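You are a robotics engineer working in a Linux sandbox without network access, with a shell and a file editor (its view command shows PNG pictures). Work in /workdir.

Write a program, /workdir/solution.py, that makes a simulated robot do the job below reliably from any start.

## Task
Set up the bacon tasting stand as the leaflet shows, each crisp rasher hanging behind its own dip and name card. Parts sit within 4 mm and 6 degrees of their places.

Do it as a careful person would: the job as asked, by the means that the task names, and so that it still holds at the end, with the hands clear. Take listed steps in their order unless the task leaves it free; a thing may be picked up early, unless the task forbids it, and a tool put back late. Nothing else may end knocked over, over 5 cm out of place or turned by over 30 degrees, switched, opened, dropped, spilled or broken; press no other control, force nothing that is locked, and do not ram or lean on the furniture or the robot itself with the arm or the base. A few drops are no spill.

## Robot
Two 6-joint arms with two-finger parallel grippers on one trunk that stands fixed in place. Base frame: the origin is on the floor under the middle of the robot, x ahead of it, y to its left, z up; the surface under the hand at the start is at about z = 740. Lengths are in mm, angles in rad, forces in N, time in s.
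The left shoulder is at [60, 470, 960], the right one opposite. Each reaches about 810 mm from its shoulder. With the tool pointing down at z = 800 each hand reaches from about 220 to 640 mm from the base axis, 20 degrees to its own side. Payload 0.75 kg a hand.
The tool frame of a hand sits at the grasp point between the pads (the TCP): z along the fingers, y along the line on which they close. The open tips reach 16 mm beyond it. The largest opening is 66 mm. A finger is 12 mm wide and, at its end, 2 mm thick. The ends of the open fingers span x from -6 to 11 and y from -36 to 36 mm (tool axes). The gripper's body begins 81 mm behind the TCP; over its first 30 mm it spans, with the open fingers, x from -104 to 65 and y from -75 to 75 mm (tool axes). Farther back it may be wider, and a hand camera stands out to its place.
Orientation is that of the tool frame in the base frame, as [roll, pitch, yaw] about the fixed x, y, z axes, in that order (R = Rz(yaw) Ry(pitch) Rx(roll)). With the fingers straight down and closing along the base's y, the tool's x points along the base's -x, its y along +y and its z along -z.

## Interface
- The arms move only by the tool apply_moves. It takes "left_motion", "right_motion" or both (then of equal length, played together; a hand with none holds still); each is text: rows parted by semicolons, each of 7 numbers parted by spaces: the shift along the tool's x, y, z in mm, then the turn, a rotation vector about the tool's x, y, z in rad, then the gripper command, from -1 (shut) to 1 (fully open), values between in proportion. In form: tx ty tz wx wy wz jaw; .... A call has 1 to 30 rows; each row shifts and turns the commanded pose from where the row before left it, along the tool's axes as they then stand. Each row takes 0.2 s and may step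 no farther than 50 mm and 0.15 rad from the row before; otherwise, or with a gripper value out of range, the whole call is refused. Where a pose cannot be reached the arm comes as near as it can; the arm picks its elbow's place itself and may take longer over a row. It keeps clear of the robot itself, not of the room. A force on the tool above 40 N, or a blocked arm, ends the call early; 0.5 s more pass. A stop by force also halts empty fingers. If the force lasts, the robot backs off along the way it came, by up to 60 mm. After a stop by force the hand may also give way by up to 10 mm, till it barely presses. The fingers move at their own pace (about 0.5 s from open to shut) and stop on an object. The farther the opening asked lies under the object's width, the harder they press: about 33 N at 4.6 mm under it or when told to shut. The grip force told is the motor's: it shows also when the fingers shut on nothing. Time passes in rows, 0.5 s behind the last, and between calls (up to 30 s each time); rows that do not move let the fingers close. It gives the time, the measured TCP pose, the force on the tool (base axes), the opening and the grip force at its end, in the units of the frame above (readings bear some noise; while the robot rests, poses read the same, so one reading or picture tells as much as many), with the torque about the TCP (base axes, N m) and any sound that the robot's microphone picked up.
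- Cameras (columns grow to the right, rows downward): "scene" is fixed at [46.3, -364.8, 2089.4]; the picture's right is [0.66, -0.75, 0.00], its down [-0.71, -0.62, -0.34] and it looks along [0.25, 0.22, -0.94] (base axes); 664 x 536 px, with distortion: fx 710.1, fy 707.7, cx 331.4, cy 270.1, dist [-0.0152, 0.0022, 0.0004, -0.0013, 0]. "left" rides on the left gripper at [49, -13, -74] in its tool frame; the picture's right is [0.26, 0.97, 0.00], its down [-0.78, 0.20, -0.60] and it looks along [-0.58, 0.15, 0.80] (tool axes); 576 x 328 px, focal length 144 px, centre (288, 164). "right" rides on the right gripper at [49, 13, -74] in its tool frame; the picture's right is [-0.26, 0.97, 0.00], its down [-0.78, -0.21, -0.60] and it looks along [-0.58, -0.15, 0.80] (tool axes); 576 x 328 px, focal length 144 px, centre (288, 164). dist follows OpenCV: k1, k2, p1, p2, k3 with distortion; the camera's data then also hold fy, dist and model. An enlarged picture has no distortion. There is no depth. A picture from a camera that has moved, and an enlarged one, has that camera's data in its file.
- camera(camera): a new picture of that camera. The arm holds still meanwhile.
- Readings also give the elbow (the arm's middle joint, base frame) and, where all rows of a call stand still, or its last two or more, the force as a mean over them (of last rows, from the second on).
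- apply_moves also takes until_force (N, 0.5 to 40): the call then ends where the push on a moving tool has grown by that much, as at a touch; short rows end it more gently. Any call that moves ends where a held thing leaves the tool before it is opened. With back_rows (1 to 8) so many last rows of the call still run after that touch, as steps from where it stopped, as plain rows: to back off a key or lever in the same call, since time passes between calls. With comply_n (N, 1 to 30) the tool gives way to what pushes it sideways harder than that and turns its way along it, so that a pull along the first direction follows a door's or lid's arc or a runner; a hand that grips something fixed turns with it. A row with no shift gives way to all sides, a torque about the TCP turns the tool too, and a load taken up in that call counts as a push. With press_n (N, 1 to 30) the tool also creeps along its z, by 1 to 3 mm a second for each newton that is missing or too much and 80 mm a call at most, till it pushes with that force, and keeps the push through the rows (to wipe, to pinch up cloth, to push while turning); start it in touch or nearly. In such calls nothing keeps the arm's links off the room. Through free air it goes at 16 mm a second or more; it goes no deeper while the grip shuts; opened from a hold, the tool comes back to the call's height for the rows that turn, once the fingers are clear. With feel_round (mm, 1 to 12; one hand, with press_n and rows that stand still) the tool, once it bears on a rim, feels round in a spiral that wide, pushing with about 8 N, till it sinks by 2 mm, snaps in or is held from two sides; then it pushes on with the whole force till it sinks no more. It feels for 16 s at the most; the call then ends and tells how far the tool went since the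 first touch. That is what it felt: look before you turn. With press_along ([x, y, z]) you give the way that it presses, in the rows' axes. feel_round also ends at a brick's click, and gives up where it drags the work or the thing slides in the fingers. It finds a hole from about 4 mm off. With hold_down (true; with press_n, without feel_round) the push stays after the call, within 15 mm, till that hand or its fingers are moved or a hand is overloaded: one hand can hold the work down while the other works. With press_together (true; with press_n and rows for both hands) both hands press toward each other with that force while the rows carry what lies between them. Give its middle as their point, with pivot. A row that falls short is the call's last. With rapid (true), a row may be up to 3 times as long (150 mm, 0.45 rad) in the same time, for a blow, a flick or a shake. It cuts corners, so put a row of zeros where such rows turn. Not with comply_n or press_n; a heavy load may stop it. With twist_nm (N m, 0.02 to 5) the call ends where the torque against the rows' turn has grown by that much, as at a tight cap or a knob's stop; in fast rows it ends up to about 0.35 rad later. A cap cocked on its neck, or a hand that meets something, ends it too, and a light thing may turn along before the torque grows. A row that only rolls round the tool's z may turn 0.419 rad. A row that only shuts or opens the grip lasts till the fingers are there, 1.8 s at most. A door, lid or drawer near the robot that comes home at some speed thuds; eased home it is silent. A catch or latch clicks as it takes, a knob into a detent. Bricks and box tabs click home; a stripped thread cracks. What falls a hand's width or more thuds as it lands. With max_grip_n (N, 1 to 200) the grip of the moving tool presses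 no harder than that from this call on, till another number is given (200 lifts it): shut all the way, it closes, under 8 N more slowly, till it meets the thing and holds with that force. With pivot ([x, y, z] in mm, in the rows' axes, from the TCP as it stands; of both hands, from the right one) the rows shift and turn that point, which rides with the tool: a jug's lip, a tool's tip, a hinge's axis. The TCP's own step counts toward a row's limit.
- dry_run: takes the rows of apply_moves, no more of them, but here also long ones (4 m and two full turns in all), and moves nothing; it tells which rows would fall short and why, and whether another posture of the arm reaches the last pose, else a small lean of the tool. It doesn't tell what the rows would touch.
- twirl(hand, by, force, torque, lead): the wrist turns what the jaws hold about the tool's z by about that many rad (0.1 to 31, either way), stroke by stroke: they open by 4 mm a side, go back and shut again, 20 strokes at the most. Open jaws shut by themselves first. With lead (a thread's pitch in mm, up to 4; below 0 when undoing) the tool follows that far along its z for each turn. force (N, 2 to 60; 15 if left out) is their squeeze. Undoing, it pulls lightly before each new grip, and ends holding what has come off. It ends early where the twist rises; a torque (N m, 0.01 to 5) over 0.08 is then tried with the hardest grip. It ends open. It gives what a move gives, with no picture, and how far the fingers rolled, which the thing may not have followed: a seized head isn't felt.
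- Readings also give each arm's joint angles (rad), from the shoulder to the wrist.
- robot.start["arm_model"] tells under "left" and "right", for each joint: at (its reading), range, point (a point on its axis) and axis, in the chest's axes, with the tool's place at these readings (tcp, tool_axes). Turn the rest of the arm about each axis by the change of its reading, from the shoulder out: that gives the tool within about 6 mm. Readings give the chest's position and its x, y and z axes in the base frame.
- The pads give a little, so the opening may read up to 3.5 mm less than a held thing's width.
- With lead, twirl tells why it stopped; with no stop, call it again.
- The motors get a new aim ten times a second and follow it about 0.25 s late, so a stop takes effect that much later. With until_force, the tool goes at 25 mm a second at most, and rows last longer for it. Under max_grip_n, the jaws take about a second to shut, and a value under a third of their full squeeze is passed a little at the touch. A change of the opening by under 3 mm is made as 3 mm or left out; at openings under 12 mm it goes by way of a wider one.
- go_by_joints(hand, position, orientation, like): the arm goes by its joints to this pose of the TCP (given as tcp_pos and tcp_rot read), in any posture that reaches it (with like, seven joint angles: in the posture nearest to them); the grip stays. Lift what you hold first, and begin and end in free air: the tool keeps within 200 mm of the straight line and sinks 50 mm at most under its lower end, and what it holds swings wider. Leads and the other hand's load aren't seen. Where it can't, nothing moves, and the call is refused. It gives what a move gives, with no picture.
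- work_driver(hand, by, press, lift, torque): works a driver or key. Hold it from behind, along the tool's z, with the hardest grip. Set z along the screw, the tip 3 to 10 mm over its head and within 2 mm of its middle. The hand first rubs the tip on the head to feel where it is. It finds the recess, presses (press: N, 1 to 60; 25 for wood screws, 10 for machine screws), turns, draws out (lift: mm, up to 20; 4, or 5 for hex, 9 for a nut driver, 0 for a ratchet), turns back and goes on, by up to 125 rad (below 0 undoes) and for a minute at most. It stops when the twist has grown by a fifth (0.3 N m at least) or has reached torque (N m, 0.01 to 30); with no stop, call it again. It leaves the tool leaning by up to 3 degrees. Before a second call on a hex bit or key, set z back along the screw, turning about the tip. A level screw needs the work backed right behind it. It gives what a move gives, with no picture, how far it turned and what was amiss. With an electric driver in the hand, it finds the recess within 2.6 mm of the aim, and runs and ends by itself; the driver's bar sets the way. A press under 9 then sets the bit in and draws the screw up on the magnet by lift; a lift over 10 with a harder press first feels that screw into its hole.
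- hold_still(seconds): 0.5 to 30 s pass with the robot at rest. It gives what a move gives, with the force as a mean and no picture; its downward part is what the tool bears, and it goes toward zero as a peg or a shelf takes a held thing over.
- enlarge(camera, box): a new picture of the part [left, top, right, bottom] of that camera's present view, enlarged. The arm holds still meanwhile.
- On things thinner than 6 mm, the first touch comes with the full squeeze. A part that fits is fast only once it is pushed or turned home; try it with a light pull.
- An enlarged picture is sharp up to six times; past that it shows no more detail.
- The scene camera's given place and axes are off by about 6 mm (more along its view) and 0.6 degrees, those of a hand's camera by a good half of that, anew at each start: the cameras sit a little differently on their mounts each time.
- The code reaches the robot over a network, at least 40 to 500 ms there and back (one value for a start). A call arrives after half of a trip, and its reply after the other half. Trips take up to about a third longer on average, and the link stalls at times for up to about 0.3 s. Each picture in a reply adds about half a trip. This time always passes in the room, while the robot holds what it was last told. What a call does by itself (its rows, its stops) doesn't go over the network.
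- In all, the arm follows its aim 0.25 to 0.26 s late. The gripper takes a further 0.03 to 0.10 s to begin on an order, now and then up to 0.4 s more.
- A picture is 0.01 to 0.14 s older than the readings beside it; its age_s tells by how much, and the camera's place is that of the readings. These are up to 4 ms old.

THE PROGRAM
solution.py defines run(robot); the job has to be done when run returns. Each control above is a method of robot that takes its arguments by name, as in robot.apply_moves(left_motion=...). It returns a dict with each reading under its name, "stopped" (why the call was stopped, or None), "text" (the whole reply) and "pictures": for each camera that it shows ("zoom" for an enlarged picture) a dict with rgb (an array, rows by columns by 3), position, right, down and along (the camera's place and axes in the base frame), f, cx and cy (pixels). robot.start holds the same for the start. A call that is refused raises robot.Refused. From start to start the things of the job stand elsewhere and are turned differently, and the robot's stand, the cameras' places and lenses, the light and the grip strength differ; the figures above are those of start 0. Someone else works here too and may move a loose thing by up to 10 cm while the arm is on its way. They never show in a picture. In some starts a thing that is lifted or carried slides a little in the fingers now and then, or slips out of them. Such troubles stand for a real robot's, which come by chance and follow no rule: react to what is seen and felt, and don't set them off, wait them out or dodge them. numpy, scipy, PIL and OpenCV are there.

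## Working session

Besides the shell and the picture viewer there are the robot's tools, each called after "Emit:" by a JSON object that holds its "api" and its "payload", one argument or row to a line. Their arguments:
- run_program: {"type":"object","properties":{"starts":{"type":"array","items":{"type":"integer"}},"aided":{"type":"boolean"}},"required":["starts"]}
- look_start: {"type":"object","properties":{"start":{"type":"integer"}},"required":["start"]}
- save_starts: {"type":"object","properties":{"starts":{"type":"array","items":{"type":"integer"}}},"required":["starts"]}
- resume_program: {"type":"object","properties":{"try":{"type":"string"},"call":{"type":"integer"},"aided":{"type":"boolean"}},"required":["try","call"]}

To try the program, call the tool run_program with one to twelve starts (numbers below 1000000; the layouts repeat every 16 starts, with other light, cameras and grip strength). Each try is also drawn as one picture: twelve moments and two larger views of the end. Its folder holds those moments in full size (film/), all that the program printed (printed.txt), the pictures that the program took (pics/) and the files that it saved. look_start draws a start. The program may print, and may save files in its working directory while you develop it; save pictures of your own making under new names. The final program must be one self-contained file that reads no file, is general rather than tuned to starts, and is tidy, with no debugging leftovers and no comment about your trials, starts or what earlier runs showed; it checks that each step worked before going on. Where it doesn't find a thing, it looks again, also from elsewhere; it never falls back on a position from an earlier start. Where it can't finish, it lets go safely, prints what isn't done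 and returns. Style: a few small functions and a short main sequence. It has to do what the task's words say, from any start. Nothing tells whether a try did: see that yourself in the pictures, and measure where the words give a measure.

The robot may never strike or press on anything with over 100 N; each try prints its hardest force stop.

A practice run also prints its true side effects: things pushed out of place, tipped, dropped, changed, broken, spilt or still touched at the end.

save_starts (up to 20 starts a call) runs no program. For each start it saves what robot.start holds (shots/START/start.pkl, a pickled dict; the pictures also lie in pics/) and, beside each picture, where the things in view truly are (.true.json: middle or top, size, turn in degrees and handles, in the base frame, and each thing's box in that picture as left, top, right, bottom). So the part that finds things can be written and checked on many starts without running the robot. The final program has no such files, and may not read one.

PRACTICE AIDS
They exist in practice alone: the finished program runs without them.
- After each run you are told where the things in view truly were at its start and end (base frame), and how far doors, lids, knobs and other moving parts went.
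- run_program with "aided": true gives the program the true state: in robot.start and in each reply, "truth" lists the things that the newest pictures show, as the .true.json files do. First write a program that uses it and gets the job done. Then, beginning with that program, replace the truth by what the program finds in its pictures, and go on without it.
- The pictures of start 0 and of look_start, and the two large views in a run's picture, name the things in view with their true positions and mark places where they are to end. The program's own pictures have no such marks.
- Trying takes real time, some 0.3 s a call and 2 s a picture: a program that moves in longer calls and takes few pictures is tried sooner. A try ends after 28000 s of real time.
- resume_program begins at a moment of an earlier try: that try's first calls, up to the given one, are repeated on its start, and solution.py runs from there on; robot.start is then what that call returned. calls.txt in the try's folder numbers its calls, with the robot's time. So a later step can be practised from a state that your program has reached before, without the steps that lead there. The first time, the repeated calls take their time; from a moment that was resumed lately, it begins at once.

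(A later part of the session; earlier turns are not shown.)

View /workdir/runs/022_start10/film.png

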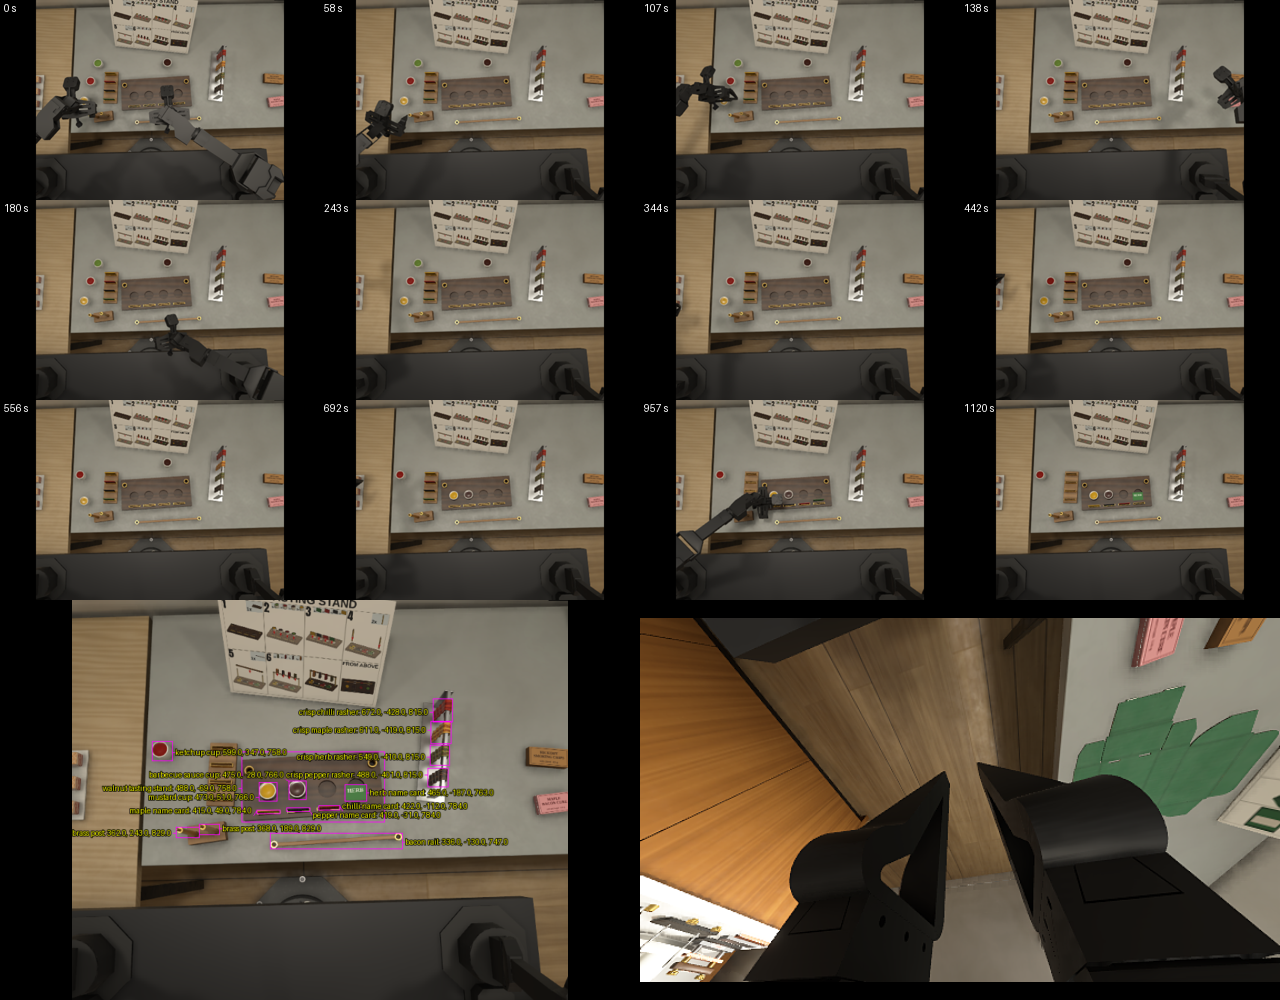

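```bash
cd /workdir && ls . src dev runs | head -120 && wc -l src/*.py && cat src/a_base.py src/b_things.py
```

```text
.:
__pycache__
build.sh
dev
pics
runs
shots
solution.py
src
start0
tmp

dev:
ba.py
cal1.py
cal10.py
cal2.py
cal3.py
cal4.py
cal5.py
cal6.py
cal7.py
cal8.py
cal9.py
dyn.py
dyn2.py
f1.py
f2.py
f3.py
f4.py
fit0.py
kin0.py
lay.py
lib.py
only.py
p_servo.py
p_survey.py
plib.py
plot.py
probe_geo.py
s1.py
s2.py
s3.py
s4.py
seg.sh
shape.py
sv1.py
sv10.py
sv2.py
sv3.py
sv4.py
sv5.py
sv6.py
sv7.py
sv8.py
sv9.py
t2.py
t3.py
t4.py
t5.py
t_plan.py
t_survey.py
t_view.py
trailer.py
util.py
v1.py
v10.py
v11.py
v12.py
v13.py
v2.py
v3.py
v4.py
v5.py
v6.py
v7.py
v8.py
v9.py
views.py

runs:
002_start1
003_start0
004_start0
005_start0
005_start13
006_start10
006_start5
007_start10
008_start10
009_start10
010_start10
011_start10
012_start10
013_start0
013_start13
014_start0
015_start0
016_start0
017_start1
017_start10
017_start11
017_start12
017_start2
017_start3
017_start4
017_start5
017_start6
017_start7
017_start8
017_start9
019_start0
019_start5
020_start0
020_start1
020_start10
020_start3
020_start5
020_start8
021_start0
  109 src/a_base.py
  267 src/b_things.py
  157 src/c_vision.py
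  172 src/d_arm.py
  132 src/e_world.py
  155 src/f_travel.py
  126 src/g_plan.py
  160 src/h_work.py
 1278 total
"""Sets up the bacon tasting stand in the leaflet's order: cups, cards, posts, rail, rashers.

Lengths are in mm and poses are 4 x 4 matrices. Every thing is found by fitting a model of its
edges to the pictures; the arms are calibrated against the stand before the work begins.
"""
import itertools
from dataclasses import dataclass, replace

import cv2
import numpy as np
from scipy.optimize import least_squares, linear_sum_assignment
from scipy.spatial import ConvexHull
from scipy.spatial.transform import Rotation

TABLE = 740.0
DEG = np.pi / 180
inv, norm = np.linalg.inv, np.linalg.norm


class Trouble(Exception):
    """A step did not work out."""


# ---------------------------------------------------------------- poses and kinematics

def pose(rotation=np.eye(3), position=(0, 0, 0)):
    T = np.eye(4)
    T[:3, :3], T[:3, 3] = rotation, position
    return T


def rz(a):
    c, s = np.cos(a), np.sin(a)
    return np.array([[c, -s, 0], [s, c, 0], [0, 0, 1]])


def ry(a):
    c, s = np.cos(a), np.sin(a)
    return np.array([[c, 0, s], [0, 1, 0], [-s, 0, c]])


def turn(vector):
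    return cv2.Rodrigues(np.array(vector, float))[0]


def rotvec(R):
    return Rotation.from_matrix(R).as_rotvec()


def at(x=0, y=0, z=0, yaw=0):
    return pose(rz(yaw), (x, y, z))


def twist(v):
    return pose(turn(v[:3]), v[3:6])


def untwist(T):
    return np.r_[rotvec(T[:3, :3]), T[:3, 3]]


def carry(T, points):
    return np.asarray(points, float) @ T[:3, :3].T + T[:3, 3]


def wrap(angle):
    return (angle + np.pi) % (2 * np.pi) - np.pi


def yaw_of(T):
    return np.arctan2(T[1, 0], T[0, 0])


def lean_of(T):
    return np.arccos(np.clip(T[2, 2], -1, 1))


def levelled(T, z=TABLE):
    return at(*T[:2, 3], z, yaw_of(T))


def grid(*axes):
    return np.array(list(itertools.product(*axes)), float)


def spread(half, step):
    return np.arange(-(half // step), half // step + 1) * step


UPPER_ARM, FOREARM, HAND = np.array([59.55, 0, 300]), 300.0, 199.7


def forward(q):
    """The tool's pose from the shoulder at these joint angles."""
    upper = rz(q[0]) @ ry(q[1])
    fore = upper @ ry(q[2])
    tool = fore @ rz(q[3]) @ ry(q[4]) @ rz(q[5])
    return pose(tool, upper @ UPPER_ARM + FOREARM * fore[:, 2] + HAND * tool[:, 2])


def inverse(T):
    """The elbow-up joint angles of a tool pose; the elbow is straight where it is out of reach."""
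    wrist, a, crank = T[:3, 3] - HAND * T[:3, 2], norm(UPPER_ARM), np.arctan2(*UPPER_ARM[::2])
    bend = np.arccos(np.clip((wrist @ wrist - a * a - FOREARM ** 2) / (2 * a * FOREARM), -1, 1))
    swing = np.arctan2(wrist[1], wrist[0])
    lift = np.arctan2(norm(wrist[:2]), wrist[2]) - np.arctan2(FOREARM * np.sin(bend), a + FOREARM * np.cos(bend))
    M = (rz(swing) @ ry(lift + bend)).T @ T[:3, :3]
    return np.array([swing, lift - crank, bend + crank, np.arctan2(M[1, 2], M[0, 2]),
                     np.arccos(np.clip(M[2, 2], -1, 1)), np.arctan2(M[2, 1], -M[2, 0])])


# ---------------------------------------------------------------- shapes
# An edge is a row of: point, tangent, direction to the inside, colour step towards the inside.

def tone(*rgb):
    return np.array(rgb) / norm(rgb)


DARK, LIGHT, ANY = tone(-1, -1, -1), tone(1, 1, 1), np.zeros(3)
BRASS, WOOD, VIVID = tone(.55, .25, -.8), tone(.5, -.1, -.85), tone(.1, -.3, -1)


def stroke(a, b, inward, colour, spacing=4):
    a, b = np.array(a, float), np.array(b, float)
    n = max(3, int(norm(b - a) / spacing))
    rest = np.full((n, 9), [*(b - a) / norm(b - a), *inward, *colour])
    return np.hstack([a + (np.arange(n)[:, None] + .5) / n * (b - a), rest])


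def ring(centre, radius, colour, n=24):
    a = np.arange(n) * 2 * np.pi / n
    out = np.stack([np.cos(a), np.sin(a), 0 * a], 1)
    return np.hstack([centre + radius * out, out @ rz(-np.pi / 2), -out, np.full((n, 3), colour)])


def polygon(corners, colour, spacing=4):
    corners = np.array(corners, float)
    return np.vstack([stroke(a, b, corners.mean(0) - (a + b) / 2, colour, spacing)
                      for a, b in zip(corners, np.roll(corners, 1, 0))])


def rectangle(x, y, half_x, half_y, z, colour, spacing=4):
    edges = polygon([(x + i * half_x, y + j * half_y, z) for i, j in ((1, 1), (-1, 1), (-1, -1), (1, -1))], colour, spacing)
    edges[:, 6:9] /= norm(edges[:, 6:9], axis=1, keepdims=True)
    return edges


def moved(edges, T):
    return np.hstack([carry(T, edges[:, :3]), edges[:, 3:6] @ T[:3, :3].T, edges[:, 6:9] @ T[:3, :3].T, edges[:, 9:]])


def far(edges, eye, slope=0.0):
    """Those edges whose inside is turned to the eye; a negative slope takes more of them."""
    sight = eye - edges[:, :3]
    return edges[np.sum(sight * edges[:, 6:9], 1) > slope * abs(sight[:, 2])]


def near(edges, eye, slope=0.0):
    sight = eye - edges[:, :3]
    return edges[np.sum(sight * edges[:, 6:9], 1) <= slope * abs(sight[:, 2])]


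def flanks(eye, radius, low, high, colour, spacing=3):
    """The two outlines of an upright cylinder."""
    half, spacing = np.arccos(radius / max(norm(eye[:2]), radius)), spacing * norm(eye - [0, 0, high]) / (norm(eye[:2]) + 1)
    outs = [rz(np.arctan2(eye[1], eye[0]) + s * half)[:, 0] for s in (-1, 1)]
    return np.vstack([stroke(radius * o + [0, 0, low], radius * o + [0, 0, high], -o, colour, spacing) for o in outs])


def outline(eye, low, high, colour, spacing=4, along=(0, 1, 2), inner=False):
    """A box's outline; with inner, also the edges between two faces that are both in sight."""
    ends, found = np.array([low, high], float), [np.zeros((0, 12))]
    seen = np.array([eye < ends[0], eye > ends[1]])
    for k, s, t in itertools.product(along, (0, 1), (0, 1)):
        i, j = (k + 1) % 3, (k + 2) % 3
        both = seen[s, i] and seen[t, j]
        if seen[s, i] != seen[t, j] or (inner and both):
            a, inward = ends.copy(), np.zeros(3)
            a[:, i], a[:, j], inward[i], inward[j] = ends[s, i], ends[t, j], 1 - 2 * s, 1 - 2 * t
            found.append(stroke(*a, inward, ANY if both else colour, spacing))
    return np.vstack(found)


class Solid:
    """A convex body."""

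    def __init__(self, corners):
        self.corners = np.array(corners, float)
        self.planes = np.unique(ConvexHull(self.corners).equations.round(6), axis=0)


def box(low, high):
    return Solid(grid(*zip(low, high)))


def column(x, y, radius, low, high):
    return Solid(np.vstack([ring((x, y, z), radius * 1.02, ANY, 12)[:, :3] for z in (low, high)]))


class Bodies:
    """Solids in their places, each with its owner: a list of (owner, pose, solid)."""

    def __init__(self, placed):
        self.owners = [owner for owner, _, _ in placed]
        self.corners = [carry(T, solid.corners) for _, T, solid in placed]
        self.planes = [solid.planes @ inv(T) for _, T, solid in placed]
        self.packed = [(np.vstack(rows), np.cumsum([0] + [len(r) for r in rows[:-1]])) if placed else None
                       for rows in (self.corners, self.planes)]

    def beyond(self, other):
        """For each of these solids and each of the other's, how far the latter lies outside a face of the former."""
        (planes, plane_starts), (corners, corner_starts) = self.packed[1], other.packed[0]
        heights = planes[:, :3] @ corners.T + planes[:, 3:]
        return np.maximum.reduceat(np.minimum.reduceat(heights, corner_starts, 1), plane_starts, 0)

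    def gap(self, other):
        return np.maximum(self.beyond(other), other.beyond(self).T).min()


# ---------------------------------------------------------------- the things of the job

COLUMNS = {'maple': -120, 'pepper': -40, 'chilli': 40, 'herb': 120}
BOARD, WELL_Y, WELL_Z, SLOT_Y, SOCKET_X, SOCKET_Y, SOCKET_Z, SHOULDER = 22, -12, 8, -68, 168, 50, 10, 150
SOCKETS, HOLDER_SLOTS = (-SOCKET_X, SOCKET_X), (-72, -24, 24, 72)
STAND_FACE, STAND_FOOT = rectangle(0, 0, 190, 85, BOARD - .4, DARK, 7), rectangle(0, 0, 190, 85, 0, DARK, 14)
WELL_RIMS = np.vstack([ring((x, WELL_Y, BOARD - .4), 24, DARK, 32) for x in COLUMNS.values()])
STAND_LIPS = np.vstack([rectangle(x, SLOT_Y, 31.05, 4.8, 31.25, LIGHT, 5) for x in COLUMNS.values()])
SOCKET_RIMS = np.vstack([ring((x, SOCKET_Y, 36), r, c) for x in SOCKETS for r, c in ((13, LIGHT), (9.6, DARK))])
HOLDER_LIPS = np.vstack([rectangle(0, y, 31.05, 4.8, 21.25, LIGHT, 8) for y in HOLDER_SLOTS])
EYE_RIMS, EYE_FEET, EYE_HOLES = (np.vstack([ring((x, 0, z), r, c) for x in SOCKETS])
                                 for z, r, c in ((14, 10.3, BRASS), (0, 10.3, BRASS), (14, 6.35, DARK)))
SHEET = pose(turn([61.2 * DEG, 0, 0]), (0, 0, 3))


def stand_edges(eye):
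    rims = far(WELL_RIMS, eye, .15)
    floors = rims * ([1] * 9 + [-1] * 3) - 13.2 * np.eye(12)[2]
    rims = WELL_RIMS if norm(eye) < 400 else rims
    return [far(STAND_FACE, eye), near(STAND_FOOT, eye, -.15), rims, floors, far(STAND_LIPS, eye, -.05), SOCKET_RIMS]


def leaflet_edges(eye):
    return [moved(edges, SHEET) for edges in (rectangle(0, 151.5, 210, 151.5, 0, ANY, 20), rectangle(152, 64, 45, 20.5, 0, DARK, 8),
                                              polygon([(-196, 189, 0), (-117, 173, 0), (-105, 195, 0), (-182, 210, 0)], DARK, 8))]


def rack_edges(eye):
    return [rectangle(0, 0, 144.5, 39.5, 3, ANY, 8), outline(eye, (-130, -5, 106), (130, 5, 116), ANY, 12, along=[0]),
            *[outline(eye, (x - 1.5, -11.5, 3), (x + 1.5, 11.5, 116), ANY, 12) for x in (-135, 135)]]


def holder_edges(eye):
    return [outline(eye, (-37.7, -89.7, 0), (37.7, 89.7, 12), WOOD, 6), far(HOLDER_LIPS, eye, -.05)]


def block_edges(eye):
    return [outline(eye, (-50, -25, 0), (50, 25, 29.6), WOOD)]


def cup_edges(eye):
    return [ring((0, 0, 35), 20.25, VIVID, 36), far(ring((0, 0, 35), 22.8, LIGHT, 36), eye, -.1),
            flanks(eye, 23, 5, 33, ANY, 2), near(ring((0, 0, 2), 22.8, ANY, 36), eye, -.2)]


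def card_edges(eye):
    return [outline(eye, (-27.9, -.9, 0), (27.9, .9, 44), VIVID, 2, inner=True)]


def post_edges(eye):
    top = ring((0, 0, SHOULDER), 7, BRASS, 16)
    return [flanks(eye, 7, 3, SHOULDER, BRASS, 2.5), flanks(eye, 3.45, SHOULDER + 3, 163, BRASS, 2), far(top, eye, -.1),
            near(top, eye, -.1) * ([1] * 9 + [0] * 3), near(ring((0, 0, .5), 6.8, ANY, 32), eye, -.03)]


def rail_edges(eye):
    return [outline(eye, (-156, -5, 2), (156, 5, 12), WOOD, 4, along=[0]), EYE_HOLES,
            far(EYE_RIMS[abs(EYE_RIMS[:, 0]) > 160], eye, -.1), near(EYE_FEET[abs(EYE_FEET[:, 0]) > 160], eye, -.15)]


def rasher_edges(eye):
    end = np.sign(eye[0])
    found = [stroke((-14.7 * end, -6, 1.8), (-14.7 * end, 6, 1.8), (end, 0, 0), VIVID, 1.2),
             stroke((14.7 * end, -5, 0), (14.7 * end, 5, 0), (-end, 0, 1), VIVID, 1.2)]
    for s in (-1, 1):
        if s * eye[1] > 8.3 - eye[2] / 15:
            found += [stroke((x, s * 8.3, -3), (x, s * 11, -45), (-x, 0, 0), VIVID, 5) for x in (-14.7, 14.7)]
        else:
            found += [stroke((-13, s * 7.8, 1), (13, s * 7.8, 1), (0, -s, -1), VIVID, 2.5),
                      stroke((14.7 * end, s * 8.3, -3), (14.7 * end, s * 10, -30), (-end, -s, 0), ANY, 5)]
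    return found


def finger_edges(eye):
    """The tips of the open fingers."""
    return [stroke(np.multiply(a, [1, s, 1]), np.multiply(b, [1, s, 1]), inward, DARK, 1.5) for s in (-1, 1)
            for a, b, inward in (((6.9, 36.3, 15), (12.8, 49, -14), (-1, -s, 0)), ((-1.5, 33, 15.5), (5.5, 33, 15.5), (0, 0, -1)),
                                 ((-2.9, 33, 15), (-10.6, 34.9, -14), (1, 0, 0)))]


@dataclass(eq=False)
class Kind:
    """What things of one sort look like, and how they are handled."""
    name: str
    edges: callable
    solids: list
    sketch: tuple = None         # how coarsely, and by how many of its groups of edges, it is searched for
    period: float = 180          # degrees after which it looks the same; 0 if it is round
    core: object = None          # points that show its flavour's colour
    palette: dict = None         # those colours, as tint() gives them
    width: float = 0             # between the pads
    opening: float = 66
    force: float = 200
    depth: float = 0             # how far it sinks into the snug part of its seat
    lift: float = 0              # how far it must rise to be well clear
    grasps: tuple = ()           # the fingertips' x and z on it, and the hand's tilt in degrees
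    leans: tuple = ((0,), (0,))  # sideways leans in degrees that it bears when taken and when put
    slopes: tuple = (0,)         # of its way out of the seat, along its x
    asides: tuple = ((), ())     # sideways shifts for a good look at it when seated and when held
    corner: float = 0            # the x of the corner by which it is led in first, if any

    def __post_init__(self):
        self.corners = np.vstack([np.zeros(3)] + [solid.corners for solid in self.solids])
        self.radius, self.top = norm(self.corners[:, :2], axis=1).max(), self.corners[:, 2].max()

    def sketched(self, riders=()):
        """A stand-in to search for, with the (part, pose) that it bears."""
        return replace(self, edges=lambda eye: self.edges(eye)[:self.sketch[1]] + [
            moved(part.kind.seen_from(eye, seat)[::2], seat) for part, seat in riders])

    def seen_from(self, eye, T):
        return np.vstack(self.edges(carry(inv(T), eye)))


STAND = Kind('stand', stand_edges, [box((-190, -85, 0), (190, 85, BOARD))]
             + [box((x - 31, SLOT_Y - 4.6, BOARD), (x + 31, SLOT_Y + 4.6, 31)) for x in COLUMNS.values()]
             + [column(x, SOCKET_Y, 12.6, BOARD, 36) for x in SOCKETS], (6.5, 2), 360)
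LEAFLET = Kind('leaflet', leaflet_edges, [Solid([(x, y, z) for x in (-215, 215) for y, z in ((-5, 0), (145, 275), (230, 0))])], (8, 3), 360)
RACK = Kind('rack', rack_edges, [box((-145, -40, 0), (145, 40, 3)), box((-135, -5, 106), (135, 5, 116))]
            + [box((x - 2, -12, 3), (x + 2, 12, 117)) for x in (-135, 135)], (4.5, 4))
HOLDER = Kind('card holder', holder_edges, [box((-38, -90, 0), (38, 90, 12))]
              + [box((-31, y - 4.6, 12), (31, y + 4.6, 21)) for y in HOLDER_SLOTS], (4, 1))
BLOCK = Kind('post block', block_edges, [box((-50, -25, 0), (50, 25, 30))], (3.5, 1))
CUP = Kind('cup', cup_edges, [column(0, 0, 23, 0, 36)], (1.4, 4), 0, grid(spread(12, 4), spread(12, 4), [33]),
           {'maple': (1.25, .96), 'pepper': (.31, .1), 'chilli': (.78, .05), 'herb': (.5, .77)},
           46, 66, 15, 14, 29, [(0, 21, t) for t in (0, 10, 20, 28, 35, 42, 50)] + [(0, 27, 36), (0, 27, 43)])
CARD = Kind('card', card_edges, [box((-28, -1, 0), (28, 1, 44))], None, 180, grid(spread(24, 4), [0], [18, 22, 32, 36, 40]),
            {'maple': (.59, .42), 'pepper': (.12, .08), 'chilli': (.45, .08), 'herb': (.1, .3)},
            2, 24, 200, 9.3, 24, [(x, 31, t) for x, t in ((0, 0), (0, 15), (0, 28), (-8, 35), (-16, 40))], ((0, 4, -4, 8, -8), (0, 3, -3, 6, -6)),
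            asides=((28, -54, 15), (-14, 16)), corner=28)
POST = Kind('post', post_edges, [column(0, 0, 7, 0, SHOULDER), column(0, 0, 3.5, SHOULDER, 171)], None, 0, None, None,
            14, 46, 200, 26, 41, [(0, z, t) for z, t in ((120, 10), (120, 25), (105, 40), (88, 50), (75, 60))],
            asides=((), (-24, 24)))
RAIL = Kind('rail', rail_edges, [box((-158, -5, 2), (158, 5, 12))] + [column(x, 0, 10, 0, 14) for x in SOCKETS], (3.5, 4), 180, None, None,
            10, 36, 200, 21, 36, [(x, 4.5 + t / 30, t) for x, t in ((0, 0), (0, 15), (0, 28), (-25, 35), (-50, 38))], ((0, 4, -4, 8, -8), (0,)))
RASHER = Kind('rasher', rasher_edges, [Solid([(x, s * y, z) for x in (-15, 15) for s in (-1, 1) for y, z in ((8.4, 2), (16, -85))])],
              None, 180, grid(spread(10, 2), [-4, 0, 4], [-2, 1]),
              {'maple': (1.09, .63), 'pepper': (.29, .07), 'chilli': (.86, .14), 'herb': (.56, .48)},
              17, 42, 8, 10, 98, [(x, -8, t) for x, t in ((0, 0), (0, 15), (0, 28), (-4, 39))], ((0, 5, -5), (0, 8, -8, 15, -15)), (0, -.4, -.8))


class Thing:
    """One thing: its pose T, the thing that it stands in or hangs on, and its pose on the finished stand."""

    def __init__(self, kind, label='', goal=None):
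        self.kind, self.label, self.goal = kind, label, goal
        self.T, self.support, self.lost = np.eye(4), None, True

    def __str__(self):
        return ('the %s %s' % (self.label, self.kind.name)).replace('  ', ' ')

    @property
    def known(self):
        return not self.lost and (self.support is None or self.support.known)

    def bodies(self, T=None):
        return [(self, self.T if T is None else T, solid) for solid in self.kind.solids]
```

```bash
cd /workdir && cat src/c_vision.py src/d_arm.py
```

```text
# ---------------------------------------------------------------- seeing

def sample(image, pixels, how=cv2.INTER_LINEAR, border=cv2.BORDER_REPLICATE):
    return cv2.remap(image, pixels.astype(np.float32), None, how, borderMode=border)


def strength(steps, colour):
    """How far colour steps go the expected way; their size where any way will do."""
    size = np.sqrt(np.einsum('...i,...i', steps, steps))
    return np.where(colour.any(-1), np.einsum('...i,...i', steps, colour), 0.7 * size)


class View:
    """A picture, its camera's pose, and the hands and other bodies that may stand in the way."""

    def __init__(self, picture, T, hands=(), bodies=()):
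        self.T, self.f, self.centre = T, picture['f'], np.array([picture['cx'], picture['cy']]) - 0.5
        self.rgb = cv2.GaussianBlur(picture['rgb'].astype(np.float32), (0, 0), 0.8)
        self.hands, self.bodies = [*hands], Bodies([*hands, *bodies])

    def pixels(self, points):
        local = (points - self.T[:3, 3]) @ self.T[:3, :3]
        return local[..., :2] / np.maximum(local[..., 2:], 1) * self.f + self.centre

    def pixel_size(self, points):
        return np.maximum((points - self.T[:3, 3]) @ self.T[:3, 2], 1) / self.f

    def shows(self, points, owner=None):
        pixels, eye = self.pixels(points), self.T[:3, 3]
        seen = ((pixels > 3) & (pixels < np.array(self.rgb.shape[1::-1]) - 4)).all(1)
        if self.bodies.owners and seen.any():
            (planes, starts), rays = self.bodies.packed[1], points[seen] - eye
            slope = rays @ planes[:, :3].T
            crossing = (0.7 - planes[:, :3] @ eye - planes[:, 3]) / np.where(slope == 0, 1e-9, slope)
            enters = np.maximum.reduceat(np.where(slope < 0, crossing, 0), starts, 1)
            leaves = np.minimum.reduceat(np.where(slope >= 0, crossing, 9), starts, 1)
            hidden = (enters < leaves) & ((1 - enters) * norm(rays, axis=1, keepdims=True) > 4)
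            seen[seen] = ~hidden[:, [other is not owner for other in self.bodies.owners]].any(1)
        return seen

    def edges(self, thing, T):
        """The thing's edges that this view should show if it stood at T."""
        edges = thing.kind.seen_from(self.T[:3, 3], T)
        return edges[self.shows(carry(T, edges[:, :3]), thing)]

    def normals(self, edges, T):
        """Where the edges lie in the picture, and the direction across them to the inside."""
        pixels, ahead, inside = (self.pixels(carry(T, edges[:, :3] + 0.05 * d)) for d in (0, edges[:, 3:6], edges[:, 6:9]))
        across = (ahead - pixels)[:, ::-1] * [-1, 1]
        across *= np.sign(np.sum(across * (inside - pixels), 1, keepdims=True))
        return pixels, across / (norm(across, axis=1, keepdims=True) + 1e-12)

    def match(self, edges, T, reach):
        """For each edge the best colour step within reach (px): its pixel, its normal, and if there is one."""
        pixels, across = self.normals(edges, T)
        offsets = spread(reach + 2, 0.5)
        profile = sample(self.rgb, pixels[:, None] + across[:, None] * offsets[:, None], cv2.INTER_CUBIC)
        steps = strength((profile[:, 2:] - profile[:, :-2]) / (profile.mean(1, keepdims=True) + 15), edges[:, None, 9:])
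        before, here, after, offsets = steps[:, :-2], steps[:, 1:-1], steps[:, 2:], offsets[2:-2]
        merit = ((here > before) & (here >= after)) * np.minimum(here, 0.3) * np.exp(-0.5 * (offsets / reach) ** 2)
        best = np.arange(len(edges)), merit.argmax(1)
        shift = offsets[best[1]] + 0.25 * (before - after)[best] / np.minimum((before + after - 2 * here)[best], -1e-9)
        found = merit[best] > 0.035
        return pixels + across * np.where(found, shift, 0)[:, None], across, found

    def tint(self, thing, T):
        """How red and how green the thing is, measured by the table's brightness and less any white gloss."""
        points = carry(T, thing.kind.core)
        seen = self.shows(points, thing)
        table = np.percentile(self.rgb[::8, ::8], 75, axis=(0, 1))
        light = (sample(self.rgb, self.pixels(points[seen] if seen.any() else points)[None])[0] / table) ** 2.2
        return np.sqrt(np.median(light - light.min(1, keepdims=True), 0))[:2]


def search(view, kind, poses, shifts, blur):
    """Tries each pose with each shift; gives each pose at its best shift, best first."""
    results, slopes = [], {}
    for T in poses:
        edges = kind.seen_from(view.T[:3, 3], T)
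        edges = edges[np.linspace(0, len(edges) - 1, 64).astype(int)]
        points = carry(T, edges[:, :3])
        sigma = 1.5 ** round(np.log(np.clip(blur / np.median(view.pixel_size(points)), 1, 25)) / np.log(1.5))
        if sigma not in slopes:
            shade = cv2.GaussianBlur(np.log(view.rgb + 15), (0, 0), sigma)
            slopes[sigma] = [cv2.Sobel(shade, -1, i, 1 - i, scale=sigma * 0.31) for i in (1, 0)]
        across, pixels = view.normals(edges, T)[1].astype(np.float32), view.pixels(points + shifts[:, None])
        steps = sum(sample(slopes[sigma][i], pixels, border=cv2.BORDER_CONSTANT) * across[:, i:i + 1] for i in (0, 1))
        merit = np.tanh(strength(steps, edges[:, 9:].astype(np.float32)) / 0.1).sum(1)
        results.append((merit.max(), at(*shifts[merit.argmax()]) @ T))
    return [T for _, T in sorted(results, key=lambda result: -result[0])]


def nearby(view, kind, T, reach):
    """The likeliest pose within reach of T, at the same height."""
    blur = 1 + reach / 25
    yaws = spread(min(reach / kind.radius, .5), 2.5 * blur / kind.radius) if kind.period else [0]
    steps = spread(reach, 1.5 * blur)
    return search(view, kind, [T @ at(yaw=yaw) for yaw in yaws], grid(steps, steps, [0]), blur)[0]


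def on_table(view, kind, others, count):
    """Likely poses anywhere on the table, clear of the other bodies."""
    blur, tile, picks, corners = kind.sketch[0], 220 if kind.period else 60, [], kind.solids[0].corners
    step, steps = 2.5 * blur / kind.radius, spread(tile / 2 + blur, 2 * blur)
    yaws = spread(.9, step) - np.pi / 2 if kind.name == LEAFLET.name else np.arange(0, max(kind.period * DEG, step), step)
    tiles = grid(np.arange(190 + tile / 2, 850, tile), np.arange(-720 + tile / 2, 500, tile))
    for T in search(view, kind, [at(x, y, TABLE, yaw) for x, y in tiles for yaw in yaws], grid(steps, steps, [0]), blur):
        fresh = all(abs(carry(T, corners) - carry(U, corners)).max() > 16 + 4 * blur for U in picks)
        if fresh and Bodies(Thing(kind).bodies(T)).gap(others) > -12:
            picks.append(T)
            if len(picks) == count:
                break
    return picks


@dataclass
class Fit:
    share: float                 # of the edges that agree
    T: np.ndarray
    certainty: np.ndarray        # the information matrix of a twist of the pose


def fit(views, thing, T, doubt, reach, about=None):
    """Fits a pose to the edges found within reach (mm). It is good to doubt beforehand:
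    turns in degrees, then shifts, on its own axes or those of about."""
    about = T if about is None else about
    rest, doubt, x = inv(about) @ T, np.multiply(doubt, [DEG] * 3 + [1] * 3), np.zeros(6)
    for span in reach * np.array([1, .7, .45, .3, .15, 0, 0]):
        seen = []
        for view in views:
            edges = view.edges(thing, T)
            if len(edges) > 3:
                size = np.median(view.pixel_size(carry(T, edges[:, :3])))
                grain = np.hypot(0.4, 0.15 / size)
                radius = np.clip(span / size, 1.5 + 2 * grain, 30)
                seen.append((view, carry(rest, edges[:, :3]), *view.match(edges, T, radius), grain, radius / 4))
        if not seen:
            return Fit(0.0, T, np.zeros((6, 6)))

        def errors(x):
            U = about @ twist(x)
            return np.concatenate([np.sum((view.pixels(carry(U, p)) - m) * n, 1) for view, p, m, n, *_ in seen])
        found, grain, scale, count = np.hstack([np.broadcast_arrays(*s[4:], s[4].sum()) for s in seen])
        error = errors(x)
        jacobian = np.stack([errors(x + d) - error for d in np.eye(6) * 1e-5], 1) / 1e-5
        for _ in range(3):
            weighted = jacobian.T * found / (1 + (error / scale) ** 2) / (grain ** 2 * np.maximum(1, count / 25))
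            x = x - np.linalg.solve(weighted @ jacobian + np.diag(doubt ** -2.0), weighted @ error + x / doubt ** 2)
            error = errors(x)
        T = about @ twist(x) @ rest
    return Fit(np.sum(found * (abs(error) < 2.5 * grain)) / (len(found) + 5), T, weighted @ jacobian)


def best_of(fits):
    return max(fits, key=lambda found: found.share)


# ---------------------------------------------------------------- the arms

DOWN, TIP = np.diag([-1.0, 1.0, -1.0]), np.array([2.0, 0, 16])
LOWER = np.array([-2.9, -1.6, 0.5, -2.2, 0.27, -2.85])
UPPER = np.array([2.9, 1.17, 2.85, 2.2, 2.1, 2.85])
SAG = np.array([[0, -17, 0, 0, 0, 0], [0, -6.5, -9, 0, 0, 0], [0, -1.5, -2.5, 0, -5.5, 0]]) * 1e-3
PLAY = np.array([3, 6, 6, 2, 4.5, 3]) * 1e-3
FINGER = Solid([(TIP[0] + s * half, y, z) for half, ys, z in ((5.3, (0, 2.5), 16), (24, (4, 33), -50)) for s in (-1, 1) for y in ys])
KNUCKLE = box((-26, 4, -85), (30, 42, -46))
HAND_BODY = [box((-44, -78, -132), (32, 78, -79)), box((-107, -31, -138), (0, 31, -78)),
             box((0, -30, -112), (67, 30, -64)), box((-48, -48, -250), (48, 48, -130))]
FOREARM_BODY = box((-45, -45, -FOREARM), (45, 45, 0))
GRIPPER = Thing(Kind('gripper', finger_edges, []))


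def matrix_of(picture):
    axes = np.stack([picture['right'], picture['down'], picture['along']], 1)
    return pose(Rotation.from_matrix(axes).as_matrix(), picture['position'])


def sag(q):
    """How far each joint's command must lead it to bear the upper arm, the forearm and the hand."""
    return np.sin(q[1] + np.array([0.2, q[2], q[2] + q[4]])) @ SAG


def line(A, B, step=20.0):
    """The poses on the straight way from A to B."""
    shift, spin = B[:3, 3] - A[:3, 3], rotvec(A[:3, :3].T @ B[:3, :3])
    n = int(max(norm(shift) / step, norm(spin) / 0.12)) + 1
    return [pose(A[:3, :3] @ turn(spin * t), A[:3, 3] + shift * t) for t in np.arange(1, n + 1) / n]


def fingers(T, gap):
    mirrors = [T @ np.diag([1, s, 1, 1]) @ at(0, gap / 2) for s in (-1, 1)]
    return [(GRIPPER, U, solid) for U in mirrors for solid in (FINGER, KNUCKLE)]


def enlarge(robot, camera, view, points):
    """A picture of that part of a camera's whole view which holds the points."""
    size = np.array(view.rgb.shape[1::-1])
    pixels = np.clip(view.pixels(points), 0, size)
    span = size * np.clip(np.max((np.ptp(pixels, axis=0) + 12) / size), 1 / 6, 1)
    corner = np.clip((pixels.min(0) + pixels.max(0) - span) / 2, 0, size - span)
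    return robot.enlarge(camera=camera, box=[int(v) for v in (*corner, *corner + span)])['pictures']['zoom']


class Arm:
    """One arm. It corrects for the errors of its footing and its joints' zeros, and for how far each
    joint trails its command: by a sag, plus a play whose sign is that of the joint's last motion."""

    def __init__(self, robot, side):
        self.robot, self.side, self.sign = robot, side, 1 if side == 'left' else -1
        self.shoulder = np.array([60.0, 470 * self.sign, 960])
        self.footing, self.zeros, self.bias, self.play = at(*self.shoulder), np.zeros(6), np.zeros(6), PLAY.copy()
        self.opening, self.load, self.held, self.origin = 66.0, None, None, None
        self.read(robot.start)
        self.command, self.lens = self.q + 0.9 * sag(self.q), robot.start['pictures'][side]
        self.mount = self.given_mount = inv(self.tool) @ matrix_of(self.lens)
        self.parked = self.unpolar([self.sign * np.pi / 2, 300, 120, 0, 0, 0])

    def read(self, reply):
        """Takes in a reply. The coarse joint readings are refined by the finer pose reading."""
        told = pose(Rotation.from_euler('xyz', reply[self.side + '_tcp_rot']).as_matrix(), reply[self.side + '_tcp_pos'] - self.shoulder)
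        coarse = np.delete(reply[self.side + '_joint angles'], 2) * np.where([1, 0, 0, 1, 0, 1], -self.sign, 1)
        self.gap = reply[self.side + '_finger_gap']
        self.note(least_squares(lambda q: np.r_[(q - coarse) / 6e-4, untwist(inv(told) @ forward(q)) / np.repeat([1e-3, .08], 3)],
                                coarse, max_nfev=3).x)

    def note(self, q):
        self.q = q
        if self.load:
            self.load.T = self.tool @ self.held

    @property
    def tool(self):
        return self.footing @ forward(self.q + self.zeros)

    def angles_at(self, T):
        """What the joints read when the tool is truly at this pose."""
        return inverse(inv(self.footing) @ T) - self.zeros

    def strain(self, T):
        """How far (rad) the joints lie beyond their comfortable range at this pose; below 0 within it."""
        q = self.angles_at(T)
        return max((LOWER - q).max(), (q - UPPER).max())

    def within_reach(self, T):
        """The pose, drawn towards the shoulder as far as need be."""
        wrist = T[:3, 3] - HAND * T[:3, 2] - self.shoulder
        excess = max(0, 1 - np.sqrt(max(585 ** 2 - wrist[2] ** 2, 0)) / norm(wrist[:2]))
        return at(*-excess * wrist[:2]) @ T

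    def bodies(self, T, gap):
        q = self.angles_at(T)
        forearm = pose(rz(q[0]) @ ry(q[1] + q[2]), T[:3, 3] - HAND * T[:3, 2])
        return fingers(T, gap) + [(GRIPPER, T, solid) for solid in HAND_BODY] + [(GRIPPER, forearm, FOREARM_BODY)]

    def rows_to(self, q):
        """The rows that take the command to these joint angles."""
        poses = [forward(self.command)] + line(forward(self.command), forward(q), 45)
        self.command = q
        return [' '.join('%.6f' % v for v in (*np.roll(untwist(inv(A) @ B), 3), self.opening / 33 - 1)) for A, B in zip(poses, poses[1:])]

    def send(self, rows, **options):
        for i in range(0, len(rows), 30):
            reply = self.robot.apply_moves(**{self.side + '_motion': ';'.join(rows[i:i + 30])}, **options)
            self.read(reply)
            if reply['stopped']:
                self.command = self.q
                if self.load and 'left the tool' in reply['stopped']:
                    self.load.lost, self.load = True, None
                raise Trouble('the %s arm was stopped: %s' % (self.side, reply['stopped']))

    def follow(self, poses, learn=True):
        """Moves through the poses and then slackens, so that friction holds the joints still."""
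        rows, last, way = [], self.q, np.zeros(6)
        for q in map(self.angles_at, poses):
            moving = abs(q - last) > 1e-3
            way, last = np.where(moving, np.sign(q - last), way), np.where(moving, q, last)
            slack, lead = q + sag(q) + self.bias, way * (self.play + np.eye(6)[1] * 0.4 * abs(sag(q)))
            rows += self.rows_to(slack + lead)
        for share in np.linspace(1, 0, 4):
            rows += self.rows_to(slack + share * lead)
        self.aim, self.way = slack + lead, way
        self.send(rows)
        short = np.clip(q - self.q, -0.012, 0.012) * abs(way) * learn
        self.bias, self.play = self.bias + 0.45 * short, self.play + 0.05 * way * short

    def move(self, T, step=12.0, learn=True):
        self.follow(line(self.tool, T, step), learn)

    def miss(self, T, point=TIP):
        """How far a point that rides with the tool lies from where pose T would put it."""
        return carry(self.tool, point) - carry(T, point)

    def settle(self, T, within, point=TIP):
        for _ in range(4):
            if norm(self.miss(T, point) * [1, 1, .6]) < within:
                return
            self.move(T, 4)

    def grip(self, opening, force=200):
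        self.opening = opening
        self.send(self.rows_to(self.command) * 4, max_grip_n=force)

    def polar(self, T):
        """A pose as swing, radius and height about the shoulder, heading from the swing, and lean."""
        x, y, z = T[:3, 3] - self.shoulder
        swing, upright = np.arctan2(y, x), T[:3, :3] @ DOWN
        heading = np.arctan2(upright[1, 0] - upright[0, 1], upright[0, 0] + upright[1, 1])
        return np.r_[swing, np.hypot(x, y), z, wrap(heading - swing), rotvec(rz(-heading) @ upright)[:2]]

    def unpolar(self, p):
        return pose(rz(p[0] + p[3]) @ turn([*p[4:], 0]) @ DOWN, self.shoulder + rz(p[0]) @ [p[1], 0, p[2]])

    def arc(self, A, B):
        """The poses on the way round the shoulder from A to B, eased at both ends."""
        a, b = self.polar(A), self.polar(B)
        n = int(np.max(abs(b - a) * [max(a[1], b[1]) / 28, 1 / 28, 1 / 28, 10, 10, 10])) + 2
        t = np.arange(1, n + 1) / n
        return [self.within_reach(self.unpolar(a + (b - a) * s)) for s in t - np.sin(2 * np.pi * t) / 16]

    def snap(self, points=None):
        """A picture from the hand's camera, enlarged about the points; it also renews the joint readings."""
        if points is None:
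            picture = self.robot.camera(camera=self.side)['pictures'][self.side]
        else:
            picture = enlarge(self.robot, self.side, View(self.lens, self.tool @ self.mount), points)
        self.note(inverse(at(*-self.shoulder) @ matrix_of(picture) @ inv(self.given_mount)))
        return picture
```

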